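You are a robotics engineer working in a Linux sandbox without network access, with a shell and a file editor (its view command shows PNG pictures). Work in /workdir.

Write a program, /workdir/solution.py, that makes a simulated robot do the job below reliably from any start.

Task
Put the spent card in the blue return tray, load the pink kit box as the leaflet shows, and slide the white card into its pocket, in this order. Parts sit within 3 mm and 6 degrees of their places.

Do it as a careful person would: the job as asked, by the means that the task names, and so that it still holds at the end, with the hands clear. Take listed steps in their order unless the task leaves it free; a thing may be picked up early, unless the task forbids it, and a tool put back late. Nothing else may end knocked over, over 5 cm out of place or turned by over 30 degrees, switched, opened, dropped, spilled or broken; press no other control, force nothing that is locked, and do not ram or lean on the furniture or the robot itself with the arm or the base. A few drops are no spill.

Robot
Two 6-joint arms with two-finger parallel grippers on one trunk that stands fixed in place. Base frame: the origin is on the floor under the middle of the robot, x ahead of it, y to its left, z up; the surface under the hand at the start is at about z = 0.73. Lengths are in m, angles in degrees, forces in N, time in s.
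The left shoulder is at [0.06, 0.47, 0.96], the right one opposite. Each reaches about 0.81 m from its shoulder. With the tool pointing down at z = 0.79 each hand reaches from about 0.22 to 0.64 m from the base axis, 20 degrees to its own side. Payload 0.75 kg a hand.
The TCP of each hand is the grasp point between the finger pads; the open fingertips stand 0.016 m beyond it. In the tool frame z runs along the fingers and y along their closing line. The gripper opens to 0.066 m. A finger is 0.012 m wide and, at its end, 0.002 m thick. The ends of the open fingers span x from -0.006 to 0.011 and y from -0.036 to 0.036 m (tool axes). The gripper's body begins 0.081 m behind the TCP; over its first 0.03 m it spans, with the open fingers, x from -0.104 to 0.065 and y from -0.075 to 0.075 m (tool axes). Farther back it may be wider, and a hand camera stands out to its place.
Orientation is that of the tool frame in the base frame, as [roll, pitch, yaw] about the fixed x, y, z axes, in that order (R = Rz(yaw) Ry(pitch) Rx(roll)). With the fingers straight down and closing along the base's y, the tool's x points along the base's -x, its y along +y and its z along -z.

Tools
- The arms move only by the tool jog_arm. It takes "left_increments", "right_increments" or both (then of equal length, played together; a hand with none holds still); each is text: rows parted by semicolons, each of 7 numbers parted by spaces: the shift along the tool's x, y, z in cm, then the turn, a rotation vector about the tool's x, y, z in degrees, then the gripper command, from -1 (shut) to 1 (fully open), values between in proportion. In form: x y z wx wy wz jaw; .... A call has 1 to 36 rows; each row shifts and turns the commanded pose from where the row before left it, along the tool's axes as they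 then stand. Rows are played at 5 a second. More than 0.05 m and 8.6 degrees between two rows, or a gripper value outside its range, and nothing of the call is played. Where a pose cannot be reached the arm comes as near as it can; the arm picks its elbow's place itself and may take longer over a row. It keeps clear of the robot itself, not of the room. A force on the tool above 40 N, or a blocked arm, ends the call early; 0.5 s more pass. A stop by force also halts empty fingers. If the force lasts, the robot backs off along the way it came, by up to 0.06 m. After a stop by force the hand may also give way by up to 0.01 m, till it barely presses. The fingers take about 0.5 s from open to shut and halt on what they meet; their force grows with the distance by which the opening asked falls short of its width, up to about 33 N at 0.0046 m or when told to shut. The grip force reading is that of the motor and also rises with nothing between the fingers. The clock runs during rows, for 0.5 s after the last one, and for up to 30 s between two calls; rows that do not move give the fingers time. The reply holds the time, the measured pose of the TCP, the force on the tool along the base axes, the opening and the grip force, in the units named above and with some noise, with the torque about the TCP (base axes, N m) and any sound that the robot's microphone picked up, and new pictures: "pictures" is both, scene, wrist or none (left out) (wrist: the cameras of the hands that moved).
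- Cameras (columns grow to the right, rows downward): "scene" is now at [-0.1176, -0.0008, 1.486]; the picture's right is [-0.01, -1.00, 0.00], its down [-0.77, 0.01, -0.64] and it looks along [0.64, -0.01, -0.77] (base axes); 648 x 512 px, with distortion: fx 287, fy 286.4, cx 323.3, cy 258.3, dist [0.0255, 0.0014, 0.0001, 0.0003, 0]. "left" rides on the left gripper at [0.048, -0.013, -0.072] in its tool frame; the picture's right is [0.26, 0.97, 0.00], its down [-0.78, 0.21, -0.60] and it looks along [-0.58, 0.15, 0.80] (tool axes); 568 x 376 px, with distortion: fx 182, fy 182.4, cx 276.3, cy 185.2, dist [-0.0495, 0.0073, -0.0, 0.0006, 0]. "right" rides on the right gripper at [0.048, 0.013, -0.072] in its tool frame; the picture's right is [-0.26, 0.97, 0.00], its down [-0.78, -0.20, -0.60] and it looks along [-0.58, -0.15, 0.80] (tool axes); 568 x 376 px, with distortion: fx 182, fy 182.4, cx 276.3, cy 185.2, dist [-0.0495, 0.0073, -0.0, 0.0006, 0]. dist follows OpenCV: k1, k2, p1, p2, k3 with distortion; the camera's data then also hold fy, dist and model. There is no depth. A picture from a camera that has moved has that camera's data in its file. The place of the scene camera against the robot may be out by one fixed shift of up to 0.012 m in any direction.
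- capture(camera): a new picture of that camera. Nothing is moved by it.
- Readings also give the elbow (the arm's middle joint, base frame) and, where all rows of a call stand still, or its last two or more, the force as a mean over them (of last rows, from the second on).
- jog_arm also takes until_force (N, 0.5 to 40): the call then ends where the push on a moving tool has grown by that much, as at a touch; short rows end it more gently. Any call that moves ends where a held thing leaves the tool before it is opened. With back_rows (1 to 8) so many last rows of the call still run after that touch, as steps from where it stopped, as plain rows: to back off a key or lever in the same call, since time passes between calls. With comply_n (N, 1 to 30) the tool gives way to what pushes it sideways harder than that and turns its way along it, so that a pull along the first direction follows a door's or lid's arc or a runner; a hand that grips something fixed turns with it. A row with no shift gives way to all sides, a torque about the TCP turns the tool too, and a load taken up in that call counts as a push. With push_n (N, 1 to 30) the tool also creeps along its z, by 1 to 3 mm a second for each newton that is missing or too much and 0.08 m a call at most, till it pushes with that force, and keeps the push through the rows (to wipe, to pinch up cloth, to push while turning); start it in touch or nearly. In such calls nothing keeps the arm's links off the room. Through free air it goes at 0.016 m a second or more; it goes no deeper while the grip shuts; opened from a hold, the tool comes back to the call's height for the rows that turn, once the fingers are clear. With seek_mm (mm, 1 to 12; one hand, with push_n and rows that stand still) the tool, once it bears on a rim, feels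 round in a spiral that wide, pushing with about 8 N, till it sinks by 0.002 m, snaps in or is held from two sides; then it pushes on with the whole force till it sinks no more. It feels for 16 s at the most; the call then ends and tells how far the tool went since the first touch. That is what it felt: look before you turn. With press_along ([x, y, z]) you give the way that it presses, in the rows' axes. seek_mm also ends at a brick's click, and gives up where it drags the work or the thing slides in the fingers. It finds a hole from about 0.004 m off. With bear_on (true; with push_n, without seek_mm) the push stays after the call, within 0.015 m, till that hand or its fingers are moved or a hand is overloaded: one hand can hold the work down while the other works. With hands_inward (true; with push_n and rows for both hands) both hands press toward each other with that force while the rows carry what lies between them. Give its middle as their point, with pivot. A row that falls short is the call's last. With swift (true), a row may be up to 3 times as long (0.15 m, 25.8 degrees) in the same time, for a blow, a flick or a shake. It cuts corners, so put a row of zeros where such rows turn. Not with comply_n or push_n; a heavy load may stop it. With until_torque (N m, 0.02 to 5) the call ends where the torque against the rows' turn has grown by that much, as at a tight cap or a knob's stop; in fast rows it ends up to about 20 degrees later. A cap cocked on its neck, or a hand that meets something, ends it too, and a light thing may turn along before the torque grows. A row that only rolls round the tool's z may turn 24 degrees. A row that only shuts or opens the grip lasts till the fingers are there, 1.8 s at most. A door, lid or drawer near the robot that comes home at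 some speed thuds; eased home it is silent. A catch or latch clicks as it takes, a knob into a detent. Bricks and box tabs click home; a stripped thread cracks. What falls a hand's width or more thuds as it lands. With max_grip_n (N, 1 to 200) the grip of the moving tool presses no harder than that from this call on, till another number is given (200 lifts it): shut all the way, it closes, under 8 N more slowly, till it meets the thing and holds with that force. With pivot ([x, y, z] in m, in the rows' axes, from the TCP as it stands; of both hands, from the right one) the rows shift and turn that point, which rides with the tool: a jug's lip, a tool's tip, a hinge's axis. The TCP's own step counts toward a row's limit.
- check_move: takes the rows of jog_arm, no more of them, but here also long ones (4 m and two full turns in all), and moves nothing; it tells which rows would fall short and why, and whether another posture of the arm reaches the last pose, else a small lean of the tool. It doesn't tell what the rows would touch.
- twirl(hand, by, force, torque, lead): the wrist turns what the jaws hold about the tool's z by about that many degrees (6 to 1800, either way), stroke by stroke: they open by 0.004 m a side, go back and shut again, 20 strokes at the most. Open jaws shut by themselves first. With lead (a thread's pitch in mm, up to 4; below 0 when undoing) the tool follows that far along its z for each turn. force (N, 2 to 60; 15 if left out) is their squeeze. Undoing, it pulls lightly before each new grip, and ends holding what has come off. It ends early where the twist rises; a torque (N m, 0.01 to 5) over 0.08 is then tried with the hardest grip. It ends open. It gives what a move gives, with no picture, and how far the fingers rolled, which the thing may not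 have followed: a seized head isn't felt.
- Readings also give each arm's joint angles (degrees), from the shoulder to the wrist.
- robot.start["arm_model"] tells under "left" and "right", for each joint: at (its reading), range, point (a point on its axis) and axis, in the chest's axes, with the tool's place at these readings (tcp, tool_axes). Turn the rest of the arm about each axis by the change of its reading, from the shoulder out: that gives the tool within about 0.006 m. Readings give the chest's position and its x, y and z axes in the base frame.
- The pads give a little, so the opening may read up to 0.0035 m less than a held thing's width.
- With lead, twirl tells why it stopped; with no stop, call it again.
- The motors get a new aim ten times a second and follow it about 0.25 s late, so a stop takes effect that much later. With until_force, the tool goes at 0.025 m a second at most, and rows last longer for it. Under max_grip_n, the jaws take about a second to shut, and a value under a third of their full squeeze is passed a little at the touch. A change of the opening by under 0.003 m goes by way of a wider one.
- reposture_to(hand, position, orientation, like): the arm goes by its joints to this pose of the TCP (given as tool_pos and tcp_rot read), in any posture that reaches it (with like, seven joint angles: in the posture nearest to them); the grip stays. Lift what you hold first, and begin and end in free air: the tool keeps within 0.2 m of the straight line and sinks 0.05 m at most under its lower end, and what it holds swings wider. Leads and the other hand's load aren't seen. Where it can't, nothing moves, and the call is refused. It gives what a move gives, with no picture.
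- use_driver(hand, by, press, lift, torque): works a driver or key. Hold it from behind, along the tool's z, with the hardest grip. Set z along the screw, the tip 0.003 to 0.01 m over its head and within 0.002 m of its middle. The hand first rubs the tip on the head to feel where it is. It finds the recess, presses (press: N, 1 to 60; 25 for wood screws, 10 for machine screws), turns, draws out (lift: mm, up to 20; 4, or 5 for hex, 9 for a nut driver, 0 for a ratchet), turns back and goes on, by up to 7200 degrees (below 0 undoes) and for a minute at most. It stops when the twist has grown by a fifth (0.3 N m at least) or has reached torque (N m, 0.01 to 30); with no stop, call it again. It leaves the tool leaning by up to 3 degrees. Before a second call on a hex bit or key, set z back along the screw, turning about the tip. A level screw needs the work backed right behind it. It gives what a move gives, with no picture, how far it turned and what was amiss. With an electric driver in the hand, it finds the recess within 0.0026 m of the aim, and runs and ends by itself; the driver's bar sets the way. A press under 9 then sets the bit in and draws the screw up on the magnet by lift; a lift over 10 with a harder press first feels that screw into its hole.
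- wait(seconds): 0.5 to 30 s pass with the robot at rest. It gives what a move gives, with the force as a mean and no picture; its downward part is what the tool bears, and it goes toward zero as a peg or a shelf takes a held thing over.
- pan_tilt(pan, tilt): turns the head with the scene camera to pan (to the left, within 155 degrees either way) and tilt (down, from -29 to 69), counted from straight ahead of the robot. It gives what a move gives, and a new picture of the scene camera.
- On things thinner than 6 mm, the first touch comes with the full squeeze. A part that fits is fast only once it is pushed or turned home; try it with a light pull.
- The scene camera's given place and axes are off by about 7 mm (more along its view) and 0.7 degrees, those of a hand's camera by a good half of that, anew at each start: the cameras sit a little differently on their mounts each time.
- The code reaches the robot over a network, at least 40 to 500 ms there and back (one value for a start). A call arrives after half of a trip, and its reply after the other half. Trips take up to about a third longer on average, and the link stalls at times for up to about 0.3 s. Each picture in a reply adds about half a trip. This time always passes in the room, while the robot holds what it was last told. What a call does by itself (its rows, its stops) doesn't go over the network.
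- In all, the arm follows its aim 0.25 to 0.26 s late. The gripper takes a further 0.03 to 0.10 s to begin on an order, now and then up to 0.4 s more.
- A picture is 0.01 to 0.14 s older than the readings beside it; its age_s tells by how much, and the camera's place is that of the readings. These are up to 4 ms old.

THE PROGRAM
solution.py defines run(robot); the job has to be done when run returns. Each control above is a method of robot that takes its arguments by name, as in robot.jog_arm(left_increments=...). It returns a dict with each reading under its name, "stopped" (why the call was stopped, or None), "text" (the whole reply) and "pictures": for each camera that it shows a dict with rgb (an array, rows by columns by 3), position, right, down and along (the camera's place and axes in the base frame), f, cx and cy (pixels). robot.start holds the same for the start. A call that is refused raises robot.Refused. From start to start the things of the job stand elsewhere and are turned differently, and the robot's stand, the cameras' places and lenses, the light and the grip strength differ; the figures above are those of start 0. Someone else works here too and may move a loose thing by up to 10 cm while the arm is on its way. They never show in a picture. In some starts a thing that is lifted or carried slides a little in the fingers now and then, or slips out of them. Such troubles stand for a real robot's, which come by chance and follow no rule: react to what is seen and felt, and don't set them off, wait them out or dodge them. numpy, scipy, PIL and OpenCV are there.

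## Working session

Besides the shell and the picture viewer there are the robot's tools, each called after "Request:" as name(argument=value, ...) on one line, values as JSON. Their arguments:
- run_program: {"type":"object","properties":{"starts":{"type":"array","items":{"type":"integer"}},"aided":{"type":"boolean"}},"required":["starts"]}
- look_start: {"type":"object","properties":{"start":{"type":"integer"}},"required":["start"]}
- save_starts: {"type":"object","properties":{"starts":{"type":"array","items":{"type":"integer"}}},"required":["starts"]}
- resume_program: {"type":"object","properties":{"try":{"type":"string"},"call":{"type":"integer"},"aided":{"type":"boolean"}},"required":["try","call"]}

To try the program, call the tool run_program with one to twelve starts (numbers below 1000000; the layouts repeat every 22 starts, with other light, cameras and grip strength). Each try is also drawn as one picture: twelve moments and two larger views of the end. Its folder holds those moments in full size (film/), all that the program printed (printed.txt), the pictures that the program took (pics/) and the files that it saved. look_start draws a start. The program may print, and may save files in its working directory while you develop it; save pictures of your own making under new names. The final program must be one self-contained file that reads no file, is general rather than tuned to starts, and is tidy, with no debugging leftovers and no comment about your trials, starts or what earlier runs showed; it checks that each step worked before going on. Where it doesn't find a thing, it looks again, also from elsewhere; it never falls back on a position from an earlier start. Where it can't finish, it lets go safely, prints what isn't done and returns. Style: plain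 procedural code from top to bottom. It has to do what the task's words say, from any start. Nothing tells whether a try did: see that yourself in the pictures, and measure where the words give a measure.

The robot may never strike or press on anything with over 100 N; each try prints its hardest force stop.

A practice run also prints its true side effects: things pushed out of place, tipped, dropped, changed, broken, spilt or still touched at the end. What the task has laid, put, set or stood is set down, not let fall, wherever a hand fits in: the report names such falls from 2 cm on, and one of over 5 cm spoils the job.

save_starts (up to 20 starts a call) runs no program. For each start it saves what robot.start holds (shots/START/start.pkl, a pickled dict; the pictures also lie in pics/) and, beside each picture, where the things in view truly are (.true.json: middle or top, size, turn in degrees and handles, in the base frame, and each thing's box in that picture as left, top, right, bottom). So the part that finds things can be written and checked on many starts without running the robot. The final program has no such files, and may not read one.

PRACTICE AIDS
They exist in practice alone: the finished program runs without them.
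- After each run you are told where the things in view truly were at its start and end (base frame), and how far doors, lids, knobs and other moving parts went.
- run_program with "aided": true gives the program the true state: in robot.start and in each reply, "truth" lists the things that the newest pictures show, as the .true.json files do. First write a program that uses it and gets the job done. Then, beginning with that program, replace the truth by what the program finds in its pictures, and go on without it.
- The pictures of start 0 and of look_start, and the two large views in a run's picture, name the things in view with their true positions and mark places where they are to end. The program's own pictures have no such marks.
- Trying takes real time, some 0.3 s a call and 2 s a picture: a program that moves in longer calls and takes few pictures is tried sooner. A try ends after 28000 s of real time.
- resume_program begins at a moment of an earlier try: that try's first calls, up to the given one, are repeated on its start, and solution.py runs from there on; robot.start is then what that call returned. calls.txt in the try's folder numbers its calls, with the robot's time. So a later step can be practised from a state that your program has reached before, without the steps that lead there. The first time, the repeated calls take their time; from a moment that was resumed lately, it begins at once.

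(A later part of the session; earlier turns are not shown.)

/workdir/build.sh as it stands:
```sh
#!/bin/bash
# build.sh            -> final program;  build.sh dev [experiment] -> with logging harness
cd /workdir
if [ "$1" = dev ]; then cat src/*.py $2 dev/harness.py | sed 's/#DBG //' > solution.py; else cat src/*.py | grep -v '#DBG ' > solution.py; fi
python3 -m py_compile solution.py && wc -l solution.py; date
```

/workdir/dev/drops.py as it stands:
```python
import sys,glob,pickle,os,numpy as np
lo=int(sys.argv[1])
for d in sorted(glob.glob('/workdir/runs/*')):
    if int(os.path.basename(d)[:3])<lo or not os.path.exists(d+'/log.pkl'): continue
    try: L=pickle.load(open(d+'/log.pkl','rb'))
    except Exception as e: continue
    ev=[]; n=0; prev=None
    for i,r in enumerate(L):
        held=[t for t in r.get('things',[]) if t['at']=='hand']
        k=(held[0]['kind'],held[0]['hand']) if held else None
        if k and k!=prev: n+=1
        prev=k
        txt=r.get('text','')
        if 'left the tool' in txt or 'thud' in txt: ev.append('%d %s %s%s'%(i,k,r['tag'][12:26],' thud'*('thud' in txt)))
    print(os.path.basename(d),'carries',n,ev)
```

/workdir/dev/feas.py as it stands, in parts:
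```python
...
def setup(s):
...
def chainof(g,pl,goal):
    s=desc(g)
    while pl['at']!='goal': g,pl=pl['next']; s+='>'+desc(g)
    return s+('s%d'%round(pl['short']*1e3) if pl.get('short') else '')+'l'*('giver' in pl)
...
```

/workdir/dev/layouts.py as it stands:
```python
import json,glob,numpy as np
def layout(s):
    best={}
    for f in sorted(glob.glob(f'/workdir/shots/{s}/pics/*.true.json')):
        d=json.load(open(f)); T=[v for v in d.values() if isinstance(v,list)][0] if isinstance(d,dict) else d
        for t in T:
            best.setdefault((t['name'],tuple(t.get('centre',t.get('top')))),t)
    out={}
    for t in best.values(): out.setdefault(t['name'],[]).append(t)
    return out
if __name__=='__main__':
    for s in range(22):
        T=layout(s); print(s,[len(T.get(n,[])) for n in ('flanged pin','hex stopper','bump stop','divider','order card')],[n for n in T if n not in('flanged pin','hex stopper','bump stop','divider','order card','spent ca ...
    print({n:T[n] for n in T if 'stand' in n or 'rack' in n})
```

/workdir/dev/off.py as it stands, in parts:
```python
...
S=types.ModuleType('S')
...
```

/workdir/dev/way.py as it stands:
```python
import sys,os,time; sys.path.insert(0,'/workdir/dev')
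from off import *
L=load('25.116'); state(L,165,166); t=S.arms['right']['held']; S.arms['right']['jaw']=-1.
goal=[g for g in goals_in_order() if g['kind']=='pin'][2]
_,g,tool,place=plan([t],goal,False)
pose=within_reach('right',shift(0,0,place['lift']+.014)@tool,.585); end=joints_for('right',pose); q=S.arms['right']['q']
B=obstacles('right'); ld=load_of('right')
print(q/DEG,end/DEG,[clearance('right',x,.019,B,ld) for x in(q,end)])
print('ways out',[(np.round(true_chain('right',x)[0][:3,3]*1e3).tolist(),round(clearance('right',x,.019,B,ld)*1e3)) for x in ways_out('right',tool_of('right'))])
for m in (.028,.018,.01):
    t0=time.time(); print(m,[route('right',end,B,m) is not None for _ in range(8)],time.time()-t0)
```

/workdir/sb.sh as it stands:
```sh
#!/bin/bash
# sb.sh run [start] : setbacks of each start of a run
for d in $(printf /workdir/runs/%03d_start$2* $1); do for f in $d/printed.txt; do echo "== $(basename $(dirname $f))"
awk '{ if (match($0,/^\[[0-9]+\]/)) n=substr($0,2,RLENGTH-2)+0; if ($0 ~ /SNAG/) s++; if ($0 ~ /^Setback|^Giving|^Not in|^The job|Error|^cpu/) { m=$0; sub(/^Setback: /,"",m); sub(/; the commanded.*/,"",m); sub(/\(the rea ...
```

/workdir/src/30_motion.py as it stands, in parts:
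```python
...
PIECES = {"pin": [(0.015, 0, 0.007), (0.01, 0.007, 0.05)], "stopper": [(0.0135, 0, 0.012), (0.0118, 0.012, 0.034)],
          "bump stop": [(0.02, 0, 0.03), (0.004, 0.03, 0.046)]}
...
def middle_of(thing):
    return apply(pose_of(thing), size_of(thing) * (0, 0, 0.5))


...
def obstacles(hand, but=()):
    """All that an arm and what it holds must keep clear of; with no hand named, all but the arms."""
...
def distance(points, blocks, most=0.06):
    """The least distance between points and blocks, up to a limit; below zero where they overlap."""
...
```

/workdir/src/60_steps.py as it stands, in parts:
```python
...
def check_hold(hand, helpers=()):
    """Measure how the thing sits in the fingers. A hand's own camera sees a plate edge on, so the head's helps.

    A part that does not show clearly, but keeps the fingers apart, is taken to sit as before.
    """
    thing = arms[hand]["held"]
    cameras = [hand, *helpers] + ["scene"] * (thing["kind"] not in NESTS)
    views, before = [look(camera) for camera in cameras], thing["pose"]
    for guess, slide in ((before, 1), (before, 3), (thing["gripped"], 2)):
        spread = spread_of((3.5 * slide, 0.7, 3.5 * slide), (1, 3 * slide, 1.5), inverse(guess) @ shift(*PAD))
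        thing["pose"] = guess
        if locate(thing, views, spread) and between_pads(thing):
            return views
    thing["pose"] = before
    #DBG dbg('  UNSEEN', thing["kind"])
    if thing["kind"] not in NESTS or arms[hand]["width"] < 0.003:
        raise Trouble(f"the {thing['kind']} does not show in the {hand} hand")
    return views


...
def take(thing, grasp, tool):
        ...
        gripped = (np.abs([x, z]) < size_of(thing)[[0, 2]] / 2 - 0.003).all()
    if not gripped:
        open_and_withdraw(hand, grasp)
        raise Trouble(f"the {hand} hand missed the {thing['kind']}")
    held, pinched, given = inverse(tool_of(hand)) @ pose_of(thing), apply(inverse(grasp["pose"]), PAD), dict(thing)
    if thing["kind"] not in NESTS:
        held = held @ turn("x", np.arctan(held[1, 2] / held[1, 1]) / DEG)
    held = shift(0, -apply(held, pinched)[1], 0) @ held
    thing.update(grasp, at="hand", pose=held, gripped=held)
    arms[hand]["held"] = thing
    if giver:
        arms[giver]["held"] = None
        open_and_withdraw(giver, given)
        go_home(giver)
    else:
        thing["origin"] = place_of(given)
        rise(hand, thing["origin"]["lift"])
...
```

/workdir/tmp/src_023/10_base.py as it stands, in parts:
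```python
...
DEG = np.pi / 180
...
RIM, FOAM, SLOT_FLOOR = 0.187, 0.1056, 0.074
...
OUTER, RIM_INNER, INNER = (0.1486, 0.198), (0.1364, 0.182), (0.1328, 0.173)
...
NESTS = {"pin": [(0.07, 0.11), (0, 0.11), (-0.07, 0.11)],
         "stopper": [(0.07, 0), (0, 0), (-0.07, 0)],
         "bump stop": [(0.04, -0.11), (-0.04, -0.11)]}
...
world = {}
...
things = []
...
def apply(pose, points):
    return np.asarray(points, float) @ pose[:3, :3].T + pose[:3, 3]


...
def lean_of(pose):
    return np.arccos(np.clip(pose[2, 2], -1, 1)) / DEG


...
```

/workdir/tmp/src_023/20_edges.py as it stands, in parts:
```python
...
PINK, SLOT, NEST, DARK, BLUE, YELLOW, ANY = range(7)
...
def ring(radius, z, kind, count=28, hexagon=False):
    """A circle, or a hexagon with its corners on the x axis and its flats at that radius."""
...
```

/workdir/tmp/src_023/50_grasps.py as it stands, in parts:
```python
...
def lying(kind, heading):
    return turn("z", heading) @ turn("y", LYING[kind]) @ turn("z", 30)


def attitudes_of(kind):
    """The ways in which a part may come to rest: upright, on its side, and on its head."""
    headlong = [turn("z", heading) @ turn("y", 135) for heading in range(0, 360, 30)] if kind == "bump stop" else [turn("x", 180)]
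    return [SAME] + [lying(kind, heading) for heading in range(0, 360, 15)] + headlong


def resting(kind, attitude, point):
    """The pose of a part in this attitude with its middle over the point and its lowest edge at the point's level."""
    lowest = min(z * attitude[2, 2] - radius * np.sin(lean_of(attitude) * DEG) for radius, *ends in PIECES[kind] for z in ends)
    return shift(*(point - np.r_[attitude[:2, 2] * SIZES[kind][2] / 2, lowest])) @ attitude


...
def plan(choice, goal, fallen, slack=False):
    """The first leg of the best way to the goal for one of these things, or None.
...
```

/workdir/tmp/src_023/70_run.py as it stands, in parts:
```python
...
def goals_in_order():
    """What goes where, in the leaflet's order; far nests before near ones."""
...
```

```bash
cd /workdir && sed -i 's/thing\["gripped"\]/thing["as_taken"]/; s/gripped=held/as_taken=held/' src/60_steps.py && sed -i "s/^for m in (.028,.018,.01):/for m in ((.028,.1),(.018,.1),(.018,.03),(.01,.015),(.005,0)):/; s/route('right',end,B,m)/route('right',end,B,*m)/" dev/way.py && export OPENBLAS_NUM_THREADS=1 && python3 dev/way.py; ls dev
```

```text
[ 57.68  14.64 134.01 -47.3   23.1  104.7 ] [ 49.83  51.15  41.6   15.96  62.01 -31.01] [np.float64(0.007548892559096104), np.float64(0.02599874912967781)]
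ways out [([-219.0, -172.0, 82.0], 8), ([-219.0, -172.0, 107.0], 20), ([-219.0, -172.0, 147.0], 47), ([-219.0, -172.0, 197.0], 53), ([-219.0, -172.0, 267.0], 60), ([-231.0, -172.0, 94.0], 5), ([-231.0, -172.0, 109.0], 15), ([-231.0, -172.0, 134.0], 36), ([-231.0, -172.0, 174.0], 60), ([-231.0, -172.0, 224.0], 60), ([-231.0, -172.0, 294.0], 60), ([-247.0, -173.0, 131.0], 27), ([-247.0, -173.0, 146.0], 42), ([-247.0, -173.0, 171.0], 60), ([-247.0, -173.0, 211.0], 60), ([-247.0, -173.0, 261.0], 60), ([-247.0, -173.0, 331.0], 60)]
(0.028, 0.1) [False, False, False, False, False, False, False, False] 1.5552878379821777
(0.018, 0.1) [False, False, False, False, True, False, False, False] 1.7082536220550537
(0.018, 0.03) [True, True, True, True, True, True, True, True] 2.2616281509399414
(0.01, 0.015) [True, True, True, True, True, True, True, True] 2.1972548961639404
(0.005, 0) [True, True, True, True, True, True, True, True] 2.265838861465454
ba.py
cmds.py
cmds2.py
desc.py
drops.py
ds1.py
e1.py
e10.py
e11.py
e12.py
e13.py
e2.py
e3.py
e4.py
e5.py
e6.py
e7.py
e8.py
edge.py
ev1.py
ev2.py
ev3.py
ev4.py
ev5.py
f19.py
f19b.py
feas.py
final.py
fing.py
grip.py
harness.py
held.py
hold.py
hold2.py
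hold3.py
ikfit.py
inhand.py
ins.py
jumps.py
kfit.py
kfit2.py
kin.py
layouts.py
lint.py
off.py
ov.py
plot.py
pm.py
push2.py
raw.py
show.py
slides.py
slides2.py
stops.py
t1.py
t2.py
t3.py
t4.py
t5.py
t6.py
t7.py
t8.py
t9.py
tr2.py
tr3.py
tr4.py
tr5.py
tr6.py
tr7.py
tr8.py
track.py
v1.py
vis.py
way.py
```

```bash
cd /workdir && cat > dev/mc.py <<'E'
import sys,time; sys.path.insert(0,'/workdir/dev')
from feas import *
R=np.random.default_rng(int(sys.argv[1])); N=int(sys.argv[2])
def sample(kind,zone):
    while True:
        att=lying(kind,R.uniform(0,360)) if R.random()<.85 else attitudes_of(kind)[R.choice([0,-1])]
        p=np.r_[R.uniform(-.133,.133),R.uniform(-.173,.173),FOAM] if zone!='table' else np.r_[R.uniform(-.27,.15),R.uniform(-.55,-.1),0.002]
        if zone=='wall':
            k=R.integers(2); p[k]=np.sign(p[k])*INNER[k]
            if R.random()<.5: att=lying(kind,(90 if k==0 else 0)+180*R.integers(2)+R.normal()*5)
        for _ in range(60):
            P=resting(kind,att,p); pts=apply(P,np.vstack([ring(r,z,ANY,16)[:,:3] for r,a,b in PIECES[kind] for z in (a,b)]))
            pts[:,2]=np.maximum(pts[:,2],p[2]+.001)
            d=distance(pts,obstacles(None))
            if d>0: return P
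            if zone!='wall': break
            p[k]-=np.sign(p[k])*.001
for n in range(N):
    s=int(R.integers(22)); B=setup(s); kind=R.choice(list(NESTS)); zone=R.choice(['wall','foam','table'],p=[.4,.3,.3])
    goals=goals_in_order(); gs=[g for g in goals if g['kind']==kind]; goal=gs[R.integers(len(gs))]
    S.things[:]=[t for t in S.things if t['kind']!='spent card']
    for g in goals[1:]:
        if g is goal: break
        [t for t in S.things if t['kind']==g['kind'] and t['at']=='rest'][0].update(at='goal',pose=g['pose'])
    t=[t for t in S.things if t['kind']==kind and t['at']=='rest'][0]; S.things[:]=[x for x in S.things if x is not t]
    t['pose']=sample(kind,zone); S.things.append(t); t0=time.time()
    leg=plan([t],goal,True); sl=0
    if not leg: leg=plan([t],goal,True,True); sl=1
    print(s,B[:2],kind,zone,(middle_of(t)*1e3).round(),'head %.0f lean %.0f'%(np.arctan2(t['pose'][1,2],t['pose'][0,2])/DEG,lean_of(t['pose'])),'goal',goal['pose'][:2,3],'FAIL' if not leg else 'slack'*sl+' %s %.0f'%(chainof(leg[1],leg[3],goal),S.world['merit']),'%.0fs'%(time.time()-t0),flush=True)
E
export OPENBLAS_NUM_THREADS=1; (nohup python3 dev/mc.py 1 150 > tmp/mc1.txt 2>&1 &); sleep 90; cat tmp/mc1.txt; ./build.sh dev
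```

```text
10 [0.52 0.  ] stopper table [ -39. -538.   15.] head 147 lean 94 goal [0.07 0.  ]  R53^24 -7 1s
19 [0.62 0.  ] bump stop foam [ -12. -127.  126.] head 109 lean 90 goal [-0.04 -0.11]  R-75^24>R46^26>R16^26l -59 11s
7 [0.52 0.05] stopper wall [-119.   -5.  119.] head -90 lean 94 goal [0. 0.] slack L0^17>R-90^22>R53^24 -85 53s
2221 solution.py
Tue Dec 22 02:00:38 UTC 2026
```

Request:
run_program(starts=[125,126,127,128,129,130,131,132,133,134], aided=true)

```text
start 125: the program ran to its end; ended at 1051 s after 643 calls; force stops 0; side effects: none; picture: runs/026_start125/film.png
truly, at the start (base frame, m): spent card middle [0.418, 0.0, 0.907], turned -90.0 degrees; blue return tray top [0.653, -0.377, 0.733], turned -87.0 degrees; divider middle [0.544, 0.443, 0.786], turned -75.0 degrees; divider middle [0.557, 0.395, 0.786], turned -75.0 degrees; flanged pin middle [0.351, -0.198, 0.755], turned 111.0 degrees; flanged pin middle [0.488, -0.529, 0.755], turned 84.0 degrees; flanged pin middle [0.525, -0.233, 0.755], turned 113.0 degrees; hex stopper middle [0.341, -0.253, 0.747], turned 64.0 degrees; hex stopper middle [0.492, -0.4, 0.751], turned -56.0 degrees; hex stopper middle [0.409, -0.351, 0.751], turned 34.0 degrees; bump stop middle [0.343, -0.417, 0.753], turned -69.0 degrees; bump stop middle [0.336, -0.525, 0.753], turned 36.0 degrees; order card middle [0.571, 0.346, 0.775], turned 15.0 degrees; kit box middle [0.564, 0.0, 0.844], turned -90.0 degrees; picking tray middle [0.47, -0.365, 0.735], turned -90.0 degrees
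truly, at the end (base frame, m): spent card middle [0.669, -0.373, 0.735], turned -87.0 degrees; blue return tray top [0.655, -0.376, 0.733], turned -87.0 degrees; divider middle [0.571, 0.056, 0.852], turned -90.0 degrees; divider middle [0.573, -0.054, 0.852], turned 90.0 degrees; flanged pin middle [0.501, 0.112, 0.849], turned -148.0 degrees; flanged pin middle [0.641, 0.112, 0.849], turned -135.0 degrees; flanged pin middle [0.571, 0.111, 0.849], turned 133.0 degrees; hex stopper middle [0.502, 0.001, 0.844], turned 30.0 degrees; hex stopper middle [0.642, 0.002, 0.844], turned -90.0 degrees; hex stopper middle [0.573, 0.002, 0.844], turned -30.0 degrees; bump stop middle [0.614, -0.108, 0.847], turned -169.0 degrees; bump stop middle [0.534, -0.108, 0.847], turned 27.0 degrees; order card middle [0.417, -0.001, 0.907], turned -90.0 degrees; picking tray middle [0.47, -0.365, 0.735], turned -90.0 degrees; slotted stand middle [0.558, 0.394, 0.745], turned -75.0 degrees

start 126: the program ran to its end; ended at 993 s after 528 calls; force stops 0; side effects: none; picture: runs/026_start126/film.png
truly, at the start (base frame, m): spent card middle [0.368, 0.1, 0.907], turned -90.0 degrees; blue return tray top [0.67, -0.278, 0.733], turned -62.0 degrees; divider middle [0.553, 0.498, 0.786], turned -63.0 degrees; divider middle [0.576, 0.453, 0.786], turned -63.0 degrees; flanged pin middle [0.301, -0.169, 0.755], turned 43.0 degrees; flanged pin middle [0.408, -0.226, 0.759], turned 20.0 degrees; flanged pin middle [0.476, -0.282, 0.759], turned 150.0 degrees; hex stopper middle [0.319, -0.412, 0.747], turned -169.0 degrees; hex stopper middle [0.288, -0.116, 0.747], turned 6.0 degrees; hex stopper middle [0.405, -0.421, 0.747], turned -30.0 degrees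; bump stop middle [0.378, -0.138, 0.755], turned -108.0 degrees; bump stop middle [0.279, -0.29, 0.753], turned 134.0 degrees; order card middle [0.599, 0.408, 0.775], turned 27.0 degrees; picking tray middle [0.42, -0.265, 0.735], turned -90.0 degrees; kit box middle [0.514, 0.1, 0.844], turned -90.0 degrees
truly, at the end (base frame, m): spent card middle [0.675, -0.274, 0.735], turned 113.0 degrees; blue return tray top [0.67, -0.278, 0.733], turned -62.0 degrees; divider middle [0.521, 0.156, 0.852], turned -90.0 degrees; divider middle [0.519, 0.045, 0.852], turned -90.0 degrees; flanged pin middle [0.591, 0.21, 0.849], turned 144.0 degrees; flanged pin middle [0.522, 0.21, 0.849], turned 30.0 degrees; flanged pin middle [0.452, 0.21, 0.849], turned 135.0 degrees; hex stopper middle [0.451, 0.101, 0.844], turned -31.0 degrees; hex stopper middle [0.591, 0.101, 0.844], turned 30.0 degrees; hex stopper middle [0.522, 0.1, 0.844], turned -90.0 degrees; bump stop middle [0.562, -0.01, 0.847], turned -97.0 degrees; bump stop middle [0.481, -0.011, 0.847], turned -6.0 degrees; order card middle [0.366, 0.1, 0.907], turned -90.0 degrees; slotted stand middle [0.576, 0.453, 0.745], turned -63.0 degrees; picking tray middle [0.42, -0.265, 0.735], turned -90.0 degrees

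start 127: the program ran to its end; ended at 1034 s after 602 calls; force stops 0; side effects: none; picture: runs/026_start127/film.png
truly, at the start (base frame, m): spent card middle [0.418, 0.0, 0.907], turned -90.0 degrees; blue return tray top [0.667, -0.385, 0.733], turned -78.0 degrees; divider middle [0.525, 0.376, 0.786], turned -107.0 degrees; divider middle [0.511, 0.328, 0.786], turned -107.0 degrees; flanged pin middle [0.365, -0.236, 0.755], turned 118.0 degrees; flanged pin middle [0.341, -0.44, 0.755], turned 6.0 degrees; flanged pin middle [0.339, -0.326, 0.755], turned -82.0 degrees; hex stopper middle [0.511, -0.532, 0.747], turned -115.0 degrees; hex stopper middle [0.428, -0.378, 0.751], turned -56.0 degrees; hex stopper middle [0.461, -0.236, 0.747], turned 47.0 degrees; bump stop middle [0.346, -0.145, 0.753], turned 141.0 degrees; bump stop middle [0.512, -0.312, 0.757], turned -8.0 degrees; order card middle [0.496, 0.28, 0.775], turned -17.0 degrees; kit box middle [0.564, 0.0, 0.844], turned -90.0 degrees; picking tray middle [0.47, -0.365, 0.735], turned -90.0 degrees; slotted stand middle [0.511, 0.328, 0.745], turned -107.0 degrees
truly, at the end (base frame, m): spent card middle [0.674, -0.383, 0.735], turned 98.0 degrees; blue return tray top [0.667, -0.385, 0.733], turned -78.0 degrees; divider middle [0.568, 0.055, 0.852], turned -90.0 degrees; divider middle [0.571, -0.055, 0.852], turned 90.0 degrees; flanged pin middle [0.639, 0.111, 0.849], turned 152.0 degrees; flanged pin middle [0.499, 0.111, 0.849], turned -93.0 degrees; flanged pin middle [0.57, 0.11, 0.849], turned 80.0 degrees; hex stopper middle [0.64, 0.001, 0.844], turned 31.0 degrees; hex stopper middle [0.57, 0.001, 0.844], turned 29.0 degrees; hex stopper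 middle [0.5, 0.001, 0.844], turned 90.0 degrees; bump stop middle [0.61, -0.11, 0.847], turned 145.0 degrees; bump stop middle [0.531, -0.109, 0.847], turned 23.0 degrees; order card middle [0.496, 0.28, 0.775], turned -17.0 degrees; picking tray middle [0.47, -0.365, 0.735], turned -90.0 degrees; slotted stand middle [0.51, 0.327, 0.745], turned -107.0 degrees

start 128: the program ran to its end; ended at 1089 s after 571 calls; force stops 0; side effects: none; picture: runs/026_start128/film.png
truly, at the start (base frame, m): spent card middle [0.468, 0.05, 0.907], turned -90.0 degrees; blue return tray top [0.697, -0.295, 0.733], turned -89.0 degrees; divider middle [0.56, 0.473, 0.786], turned -60.0 degrees; divider middle [0.585, 0.43, 0.786], turned -60.0 degrees; flanged pin middle [0.678, -0.473, 0.755], turned 12.0 degrees; flanged pin middle [0.454, -0.382, 0.759], turned 109.0 degrees; flanged pin middle [0.44, -0.478, 0.755], turned 85.0 degrees; hex stopper middle [0.406, -0.06, 0.747], turned 155.0 degrees; hex stopper middle [0.537, -0.227, 0.751], turned 125.0 degrees; hex stopper middle [0.583, -0.308, 0.751], turned 27.0 degrees; bump stop middle [0.388, -0.225, 0.753], turned 4.0 degrees; bump stop middle [0.368, -0.357, 0.753], turned 88.0 degrees; order card middle [0.61, 0.386, 0.775], turned 30.0 degrees; kit box middle [0.614, 0.05, 0.844], turned -90.0 degrees
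truly, at the end (base frame, m): spent card middle [0.709, -0.301, 0.735], turned -92.0 degrees; blue return tray top [0.694, -0.295, 0.733], turned -92.0 degrees; divider middle [0.623, 0.104, 0.852], turned -90.0 degrees; divider middle [0.621, -0.004, 0.852], turned -90.0 degrees; flanged pin middle [0.69, 0.161, 0.849], turned 46.0 degrees; flanged pin middle [0.62, 0.161, 0.849], turned 103.0 degrees; flanged pin middle [0.552, 0.161, 0.849], turned -66.0 degrees; hex stopper middle [0.691, 0.051, 0.844], turned 154.0 degrees; hex stopper middle [0.622, 0.051, 0.844], turned 90.0 degrees; hex stopper middle [0.551, 0.05, 0.844], turned -92.0 degrees; bump stop middle [0.661, -0.06, 0.847], turned -76.0 degrees; bump stop middle [0.581, -0.06, 0.847], turned 45.0 degrees; order card middle [0.466, 0.051, 0.907], turned -90.0 degrees; slotted stand middle [0.585, 0.43, 0.745], turned -60.0 degrees; picking tray middle [0.52, -0.315, 0.735], turned -90.0 degrees

start 129: the program ran to its end; ended at 955 s after 511 calls; force stops 0; side effects: none; picture: runs/026_start129/film.png
truly, at the start (base frame, m): spent card middle [0.468, 0.0, 0.907], turned -90.0 degrees; blue return tray top [0.723, -0.372, 0.733], turned -102.0 degrees; divider middle [0.626, 0.356, 0.786], turned -85.0 degrees; divider middle [0.63, 0.307, 0.786], turned -85.0 degrees; flanged pin middle [0.414, -0.158, 0.755], turned -39.0 degrees; flanged pin middle [0.508, -0.427, 0.759], turned -157.0 degrees; flanged pin middle [0.373, -0.307, 0.755], turned -32.0 degrees; hex stopper middle [0.56, -0.237, 0.747], turned 128.0 degrees; hex stopper middle [0.41, -0.513, 0.747], turned -24.0 degrees; hex stopper middle [0.555, -0.365, 0.751], turned -37.0 degrees; bump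 stop middle [0.488, -0.305, 0.757], turned 156.0 degrees; bump stop middle [0.476, -0.537, 0.753], turned -4.0 degrees; order card middle [0.635, 0.256, 0.775], turned 5.0 degrees; kit box middle [0.614, 0.0, 0.844], turned -90.0 degrees
truly, at the end (base frame, m): spent card middle [0.731, -0.366, 0.735], turned -97.0 degrees; blue return tray top [0.724, -0.371, 0.733], turned -102.0 degrees; divider middle [0.619, -0.054, 0.852], turned 90.0 degrees; divider middle [0.622, 0.056, 0.852], turned -91.0 degrees; flanged pin middle [0.551, 0.111, 0.849], turned -80.0 degrees; flanged pin middle [0.691, 0.11, 0.849], turned -28.0 degrees; flanged pin middle [0.622, 0.111, 0.849], turned 128.0 degrees; hex stopper middle [0.621, 0.001, 0.844], turned 90.0 degrees; hex stopper middle [0.69, 0.0, 0.844], turned -92.0 degrees; bump stop middle [0.66, -0.11, 0.847], turned 116.0 degrees; bump stop middle [0.58, -0.109, 0.847], turned -35.0 degrees; order card middle [0.466, 0.0, 0.907], turned -90.0 degrees; picking tray middle [0.521, -0.365, 0.735], turned -90.0 degrees

start 130: the program ran to its end; ended at 1303 s after 808 calls; force stops 0; side effects: none; picture: runs/026_start130/film.png
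truly, at the start (base frame, m): spent card middle [0.368, 0.05, 0.907], turned -90.0 degrees; blue return tray top [0.632, -0.324, 0.733], turned -105.0 degrees; divider middle [0.516, 0.489, 0.786], turned -89.0 degrees; divider middle [0.517, 0.439, 0.786], turned -89.0 degrees; flanged pin middle [0.36, -0.388, 0.759], turned 151.0 degrees; flanged pin middle [0.353, -0.228, 0.759], turned 82.0 degrees; flanged pin middle [0.499, -0.361, 0.759], turned 23.0 degrees; hex stopper middle [0.293, -0.37, 0.747], turned 95.0 degrees; hex stopper middle [0.292, -0.466, 0.747], turned 20.0 degrees; hex stopper middle [0.29, -0.209, 0.747], turned -153.0 degrees; bump stop middle [0.291, -0.01, 0.753], turned -172.0 degrees; bump stop middle [0.286, -0.098, 0.753], turned 58.0 degrees; order card middle [0.518, 0.388, 0.775], turned 1.0 degrees; kit box middle [0.514, 0.05, 0.844], turned -90.0 degrees; picking tray middle [0.428, -0.307, 0.735], turned -89.0 degrees
truly, at the end (base frame, m): spent card middle [0.633, -0.324, 0.735], turned -105.0 degrees; blue return tray top [0.623, -0.326, 0.733], turned -108.0 degrees; divider middle [0.52, 0.105, 0.852], turned -89.0 degrees; divider middle [0.523, -0.005, 0.852], turned -89.0 degrees; flanged pin middle [0.451, 0.159, 0.849], turned -108.0 degrees; flanged pin middle [0.521, 0.16, 0.849], turned 82.0 degrees; flanged pin middle [0.591, 0.16, 0.849], turned 84.0 degrees; hex stopper middle [0.523, 0.05, 0.844], turned 31.0 degrees; hex stopper middle [0.453, 0.049, 0.844], turned -149.0 degrees; hex stopper middle [0.593, 0.051, 0.844], turned 93.0 degrees; bump stop middle [0.564, -0.06, 0.847], turned -162.0 degrees; bump stop middle [0.485, -0.061, 0.847], turned -53.0 degrees; order card middle [0.368, 0.048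, 0.907], turned -89.0 degrees; slotted stand middle [0.517, 0.439, 0.745], turned -89.0 degrees; picking tray middle [0.427, -0.307, 0.735], turned -88.0 degrees

start 131: the program ran to its end; ended at 1337 s after 665 calls; force stops 0; side effects: none; picture: runs/026_start131/film.png
truly, at the start (base frame, m): spent card middle [0.418, 0.0, 0.907], turned -90.0 degrees; blue return tray top [0.683, -0.371, 0.733], turned -93.0 degrees; divider middle [0.603, 0.392, 0.786], turned -123.0 degrees; divider middle [0.576, 0.35, 0.786], turned -123.0 degrees; flanged pin middle [0.333, -0.229, 0.755], turned -128.0 degrees; flanged pin middle [0.36, -0.018, 0.755], turned -177.0 degrees; flanged pin middle [0.413, -0.437, 0.759], turned 75.0 degrees; hex stopper middle [0.346, -0.402, 0.747], turned 126.0 degrees; hex stopper middle [0.398, -0.24, 0.751], turned 105.0 degrees; hex stopper middle [0.549, -0.541, 0.747], turned 80.0 degrees; bump stop middle [0.449, -0.513, 0.753], turned -14.0 degrees; bump stop middle [0.365, -0.535, 0.753], turned 108.0 degrees; order card middle [0.548, 0.308, 0.775], turned -33.0 degrees; kit box middle [0.564, 0.0, 0.844], turned -90.0 degrees; picking tray middle [0.47, -0.365, 0.735], turned -90.0 degrees
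truly, at the end (base frame, m): spent card middle [0.699, -0.369, 0.735], turned -95.0 degrees; blue return tray top [0.684, -0.37, 0.733], turned -95.0 degrees; divider middle [0.573, -0.055, 0.852], turned 90.0 degrees; divider middle [0.57, 0.055, 0.852], turned -90.0 degrees; flanged pin middle [0.502, 0.109, 0.849], turned 36.0 degrees; flanged pin middle [0.643, 0.11, 0.849], turned 162.0 degrees; flanged pin middle [0.573, 0.109, 0.849], turned 127.0 degrees; hex stopper middle [0.503, 0.0, 0.844], turned -90.0 degrees; hex stopper middle [0.573, 0.0, 0.844], turned 30.0 degrees; hex stopper middle [0.643, 0.0, 0.844], turned 30.0 degrees; bump stop middle [0.612, -0.11, 0.847], turned -86.0 degrees; bump stop middle [0.533, -0.11, 0.847], turned 97.0 degrees; order card middle [0.418, -0.001, 0.907], turned -90.0 degrees; picking tray middle [0.47, -0.365, 0.735], turned -90.0 degrees; slotted stand middle [0.575, 0.35, 0.745], turned -123.0 degrees

start 132: the program ran to its end; ended at 1242 s after 606 calls; force stops 0; side effects: none; picture: runs/026_start132/film.png
truly, at the start (base frame, m): spent card middle [0.418, 0.0, 0.907], turned -90.0 degrees; blue return tray top [0.713, -0.406, 0.733], turned -120.0 degrees; divider middle [0.481, 0.429, 0.786], turned -94.0 degrees; divider middle [0.478, 0.38, 0.786], turned -94.0 degrees; flanged pin middle [0.416, -0.317, 0.759], turned 167.0 degrees; flanged pin middle [0.411, -0.538, 0.755], turned -26.0 degrees; flanged pin middle [0.519, -0.343, 0.759], turned 34.0 degrees; hex stopper middle [0.451, -0.393, 0.751], turned -12.0 degrees; hex stopper middle [0.477, -0.23, 0.747], turned 169.0 degrees; hex stopper middle [0.337, -0.468, 0.747], turned 5.0 degrees; bump stop middle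 [0.351, -0.205, 0.753], turned 24.0 degrees; bump stop middle [0.325, -0.342, 0.753], turned 66.0 degrees; order card middle [0.474, 0.329, 0.775], turned -4.0 degrees; picking tray middle [0.47, -0.365, 0.735], turned -90.0 degrees; kit box middle [0.564, 0.0, 0.844], turned -90.0 degrees
truly, at the end (base frame, m): spent card middle [0.717, -0.41, 0.735], turned -116.0 degrees; blue return tray top [0.712, -0.406, 0.733], turned -120.0 degrees; divider middle [0.57, 0.056, 0.852], turned -90.0 degrees; divider middle [0.571, -0.054, 0.852], turned 90.0 degrees; flanged pin middle [0.5, 0.111, 0.849], turned 27.0 degrees; flanged pin middle [0.572, 0.111, 0.849], turned 164.0 degrees; flanged pin middle [0.64, 0.111, 0.849], turned 3.0 degrees; hex stopper middle [0.641, 0.001, 0.844], turned -89.0 degrees; hex stopper middle [0.502, 0.001, 0.844], turned 150.0 degrees; hex stopper middle [0.572, 0.001, 0.844], turned 149.0 degrees; bump stop middle [0.611, -0.108, 0.847], turned 34.0 degrees; bump stop middle [0.532, -0.108, 0.847], turned 176.0 degrees; order card middle [0.416, 0.0, 0.907], turned -90.0 degrees; slotted stand middle [0.478, 0.38, 0.745], turned -94.0 degrees; picking tray middle [0.47, -0.365, 0.735], turned -90.0 degrees

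start 133: the program ran to its end; ended at 1208 s after 772 calls; force stops 0; side effects: none; picture: runs/026_start133/film.png
truly, at the start (base frame, m): spent card middle [0.368, 0.05, 0.907], turned -90.0 degrees; blue return tray top [0.656, -0.356, 0.733], turned -68.0 degrees; divider middle [0.588, 0.488, 0.786], turned -105.0 degrees; divider middle [0.575, 0.44, 0.786], turned -105.0 degrees; flanged pin middle [0.428, -0.252, 0.759], turned -105.0 degrees; flanged pin middle [0.501, -0.46, 0.755], turned -17.0 degrees; flanged pin middle [0.265, -0.214, 0.755], turned -135.0 degrees; hex stopper middle [0.294, -0.277, 0.747], turned 42.0 degrees; hex stopper middle [0.407, -0.482, 0.747], turned 119.0 degrees; hex stopper middle [0.361, -0.265, 0.751], turned 126.0 degrees; bump stop middle [0.302, -0.119, 0.753], turned -41.0 degrees; bump stop middle [0.29, -0.41, 0.753], turned -39.0 degrees; order card middle [0.562, 0.391, 0.775], turned -15.0 degrees; kit box middle [0.514, 0.05, 0.844], turned -90.0 degrees; picking tray middle [0.42, -0.315, 0.735], turned -90.0 degrees
truly, at the end (base frame, m): spent card middle [0.671, -0.35, 0.735], turned 112.0 degrees; blue return tray top [0.656, -0.355, 0.733], turned -68.0 degrees; divider middle [0.52, -0.006, 0.852], turned -89.0 degrees; divider middle [0.519, 0.105, 0.852], turned -89.0 degrees; flanged pin middle [0.444, 0.159, 0.849], turned 116.0 degrees; flanged pin middle [0.514, 0.159, 0.849], turned 113.0 degrees; flanged pin middle [0.584, 0.161, 0.849], turned -24.0 degrees; hex stopper middle [0.445, 0.049, 0.844], turned 151.0 degrees; hex stopper middle [0.585, 0.05, 0.844], turned -89.0 degrees; hex stopper middle [0.515, 0.05, 0.844], turned -149.0 degrees; bump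 stop middle [0.477, -0.061, 0.847], turned -74.0 degrees; bump stop middle [0.555, -0.06, 0.847], turned 34.0 degrees; order card middle [0.36, 0.046, 0.907], turned -89.0 degrees; picking tray middle [0.42, -0.315, 0.735], turned -90.0 degrees; slotted stand middle [0.575, 0.439, 0.745], turned -105.0 degrees

start 134: the program ran to its end; ended at 999 s after 632 calls; force stops 0; side effects: none; picture: runs/026_start134/film.png
truly, at the start (base frame, m): spent card middle [0.418, -0.05, 0.907], turned -90.0 degrees; blue return tray top [0.717, -0.439, 0.733], turned -94.0 degrees; divider middle [0.578, 0.378, 0.786], turned -88.0 degrees; divider middle [0.579, 0.328, 0.786], turned -88.0 degrees; flanged pin middle [0.414, -0.354, 0.759], turned 142.0 degrees; flanged pin middle [0.371, -0.575, 0.755], turned 108.0 degrees; flanged pin middle [0.51, -0.563, 0.755], turned -133.0 degrees; hex stopper middle [0.321, -0.473, 0.747], turned -3.0 degrees; hex stopper middle [0.343, -0.254, 0.747], turned 119.0 degrees; hex stopper middle [0.492, -0.377, 0.751], turned -160.0 degrees; bump stop middle [0.425, -0.485, 0.757], turned 2.0 degrees; bump stop middle [0.325, -0.388, 0.753], turned 171.0 degrees; order card middle [0.581, 0.277, 0.775], turned 2.0 degrees; picking tray middle [0.47, -0.415, 0.735], turned -90.0 degrees; kit box middle [0.564, -0.05, 0.844], turned -90.0 degrees; return tray middle [0.717, -0.439, 0.752], turned -94.0 degrees
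truly, at the end (base frame, m): spent card middle [0.722, -0.435, 0.735], turned -90.0 degrees; blue return tray top [0.715, -0.44, 0.733], turned -94.0 degrees; divider middle [0.573, -0.104, 0.852], turned 90.0 degrees; divider middle [0.572, 0.006, 0.852], turned -90.0 degrees; flanged pin middle [0.502, 0.061, 0.849], turned 143.0 degrees; flanged pin middle [0.572, 0.062, 0.849], turned 79.0 degrees; flanged pin middle [0.641, 0.062, 0.849], turned -50.0 degrees; hex stopper middle [0.503, -0.049, 0.844], turned 151.0 degrees; hex stopper middle [0.573, -0.048, 0.844], turned -150.0 degrees; hex stopper middle [0.643, -0.047, 0.844], turned 90.0 degrees; bump stop middle [0.613, -0.158, 0.847], turned -37.0 degrees; bump stop middle [0.533, -0.159, 0.847], turned -170.0 degrees; order card middle [0.418, -0.049, 0.907], turned -90.0 degrees; picking tray middle [0.47, -0.414, 0.735], turned -90.0 degrees
```

```bash
cd /workdir; W=150 ./sb.sh 26 | cut -c1-170; python3 dev/drops.py 26; wc -l tmp/mc1.txt; grep -c FAIL tmp/mc1.txt;  grep -c slack tmp/mc1.txt
```

```text
== 026_start125
320 (9 snags) the stopper does not go in. | 641 (6 snags) The job is done. | 641 cpu 127.873054195 wall 1873.6766531467438 calls 644 pics 289 | 
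== 026_start126
526 (7 snags) The job is done. | 526 cpu 127.82330154199998 wall 1692.8467004299164 calls 529 pics 239 | 
== 026_start127
359 (6 snags) the bump stop does not go in. | 559 (2 snags) the white card has turned in the fingers. | 563 no hand can bring the white card to its place. | 566 no hand c
== 026_start128
88 the pin is not where it was. | 569 (7 snags) The job is done. | 569 cpu 153.652704483 wall 1829.1251242160797 calls 572 pics 251 | 
== 026_start129
509 (2 snags) The job is done. | 509 cpu 116.50779575 wall 1651.1731395721436 calls 512 pics 227 | 
== 026_start130
583 (16 snags) the divider has turned in the fingers. | 654 (4 snags) the divider has turned in the fingers. | 762 (2 snags) the white card has turned in the fingers. | 8
== 026_start131
232 (3 snags) the stopper does not show in the right hand. | 232 the right arm stopped in row 1 (right hand): the held thing left the tool | 285 (1 snags) the stopper is 
== 026_start132
604 (10 snags) The job is done. | 604 cpu 130.755118615 wall 2003.1247420310974 calls 607 pics 278 | 
== 026_start133
360 (9 snags) the bump stop does not go in. | 572 (5 snags) the white card has turned in the fingers. | 679 (6 snags) the white card does not go in. | 689 the left arm do
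== 026_start134
177 the right arm stopped in row 1 (right hand): the held thing left the tool | 256 (6 snags) the stopper does not go in. | 630 (10 snags) The job is done. | 630 cpu 144.
026_start125 carries 16 []
026_start126 carries 15 []
026_start127 carries 16 []
026_start128 carries 16 []
026_start129 carries 16 []
026_start130 carries 15 []
026_start131 carries 17 ["233 ('stopper', 'right') tempt<take_sto", "428 ('bump stop', 'right') travel<hover<p"]
026_start132 carries 17 []
026_start133 carries 14 []
026_start134 carries 15 ["178 ('stopper', 'right') travel<hover<p"]
107 tmp/mc1.txt
24
14
```

```bash
cd /workdir && cat p.sh; ./sb.sh 26 127 | cut -c1-900; ./sb.sh 26 130 | cut -c1-600; ./sb.sh 26 133 | cut -c1-700; ./sb.sh 26 131 | cut -c1-700; X="settle|steer|part\?" W=200 ./p.sh 26 127 530 570
```

```text
#!/bin/bash
# p.sh run start from to : printed lines whose call number is in the range
f=$(printf /workdir/runs/%03d_start%s/printed.txt $1 $2)
awk -v a=$3 -v b=$4 '{ if (match($0,/^\[[0-9]+\]/)) n=substr($0,2,RLENGTH-2)+0; if (n>=a && n<=b && $0 !~ /^ *$/) print }' $f | grep -v -E "${X:-settle}" | sed -E 's/ +/ /g; s/\[ /[/g' | cut -c1-${W:-200}
== 026_start127
359 (6 snags) the bump stop does not go in. | 559 (2 snags) the white card has turned in the fingers. | 563 no hand can bring the white card to its place. | 566 no hand can bring the white card to its place. | 569 no hand can bring the white card to its place. | 572 no hand can bring the white card to its place. | 575 no hand can bring the white card to its place. | 578 no hand can bring the white card to its place. | 581 no hand can bring the white card to its place. | 584 no hand can bring the white card to its place. | 587 Giving up: the white card does not get to its place. | 599 Not in place: white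 card. | 599 cpu 130.15820688699998 wall 1819.9804315567017 calls 603 pics 272 | 
== 026_start130
583 (16 snags) the divider has turned in the fingers. | 654 (4 snags) the divider has turned in the fingers. | 762 (2 snags) the white card has turned in the fingers. | 806 The job is done. | 806 cpu 144.114002031 wall 2267.8701598644257 calls 809 pics 383 | 
== 026_start133
360 (9 snags) the bump stop does not go in. | 572 (5 snags) the white card has turned in the fingers. | 679 (6 snags) the white card does not go in. | 689 the left arm does not reach. | 727 the white card has turned in the fingers. | 770 The job is done. | 770 cpu 138.287254567 wall 2238.292775630951 calls 773 pics 365 | 
== 026_start131
232 (3 snags) the stopper does not show in the right hand. | 232 the right arm stopped in row 1 (right hand): the held thing left the tool | 285 (1 snags) the stopper is not where it was. | 301 the stopper is not where it was. | 315 the stopper is not where it was. | 331 the stopper is not where it was. | 427 (3 snags) the right arm stopped in row 9 (right hand): the held thing left the tool | 663 The job is done. | 663 cpu 280.347042699 wall 2215.9323794841766 calls 666 pics 303 | 
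[532] locate white card (-158.1 -0.8 190.3 | yaw -89.9 lean 2.0) moved [0.02 0.05 -1.22 -0.2 -0.07 -0.02] 195 0.92 0.86 (105, 0.94) w 0.2
[534] stage 2 [-0.71 -0.74 -0.12 -0.08 -0.76 2.93] [-0.6, 0.3, 2.1] el 46 lag [0. -0.07 -0.22 -0.28]
[537] locate white card (-152.1 -0.7 183.3 | yaw -90.3 lean 2.7) moved [-0.04 -0.95 -0.01 -0.85 0.08 -0.12] 192 0.93 0.84 (110, 0.94) w 0.2
[541] stage 3 [0.32 -0.27 2.47 0.24 -0.28 1.5 ] [-1.5, -0.8, 4.6] el 52 lag [0.02 0.09 -0.4 -0.36]
[544] locate white card (-152.0 -2.2 172.1 | yaw -90.3 lean 2.6) moved [1.93 -2.12 2.21 -1.99 -2.13 -0.26] 186 0.90 0.84 (124, 0.94) w 0.5
[546] stage 4 [-0.13 3.25 -1.11 -0.81 3.24 0.51] [-2.2, 5.2, 5.0] el 54 lag [-0.42 0.03 -0.63 -0.48]
[549] locate white card (-151.4 -2.3 161.2 | yaw -89.4 lean 8.1) moved [5.46 0.47 9.55 -0.37 -8.18 0.69] 174 0.82 0.72 (128, 0.96) w 0.3
[549] SNAG [0.63 -1.31 23.47 -1.4 -3.26 -5.02]
[550] stage 1 [1.26 -1.56 -2.55 1.01 -1.56 -2.57] [-8.3, 11.4, -4.4] el 33 lag [-0.08 0.08 -0.72 -0.65]
[553] locate white card (-154.3 -3.6 188.2 | yaw -91.1 lean 5.9) moved [2.13 1.76 0.59 2.68 -1.92 -1.06] 191 0.90 0.78 (106, 0.95) w 0.2
[556] stage 2 [0.73 2.2 -18.91 1.16 2.09 -11.93] [0.7, -2.8, 2.3] el 16 lag [1.2 0.24 -0.8 -0.82]
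[559] locate white card (-151.5 -2.0 171.0 | yaw -90.3 lean 3.8) moved [3.88 -0.34 4.65 -0.34 -4.63 -0.09] 187 0.86 0.80 (121, 0.94) w 0.3
Setback: the white card has turned in the fingers.
[560] SETBACK 979.0
[560] truth [([-164, 14, 222], -89.0, 6)]
[563] locate white card (-162.3 12.6 232.2 | yaw -90.4 lean 5.1) moved [-0.09 0.09 4.55 0.33 -0.2 -0.13] 127 0.92 0.81 (109, 0.84) w 0.2
Setback: no hand can bring the white card to its place.
[563] SETBACK 980.0
[563] truth [([-164, 14, 223], -89.0, 6)]
[566] locate white card (-162.2 12.7 232.5 | yaw -90.6 lean 5.3) moved [-0.06 -0.29 -0.58 0.12 0.02 -0.22] 127 0.91 0.80 (109, 0.84) w 0.2
Setback: no hand can bring the white card to its place.
[566] SETBACK 982.8
[566] truth [([-164, 14, 223], -89.0, 6)]
[569] locate white card (-162.2 12.6 232.8 | yaw -90.6 lean 5.4) moved [0.05 -0.07 -0.32 0.02 -0.06 -0.05] 127 0.89 0.80 (109, 0.84) w 0.2
Setback: no hand can bring the white card to its place.
[569] SETBACK 985.6
[569] truth [([-164, 14, 224], -89.0, 6)]
```

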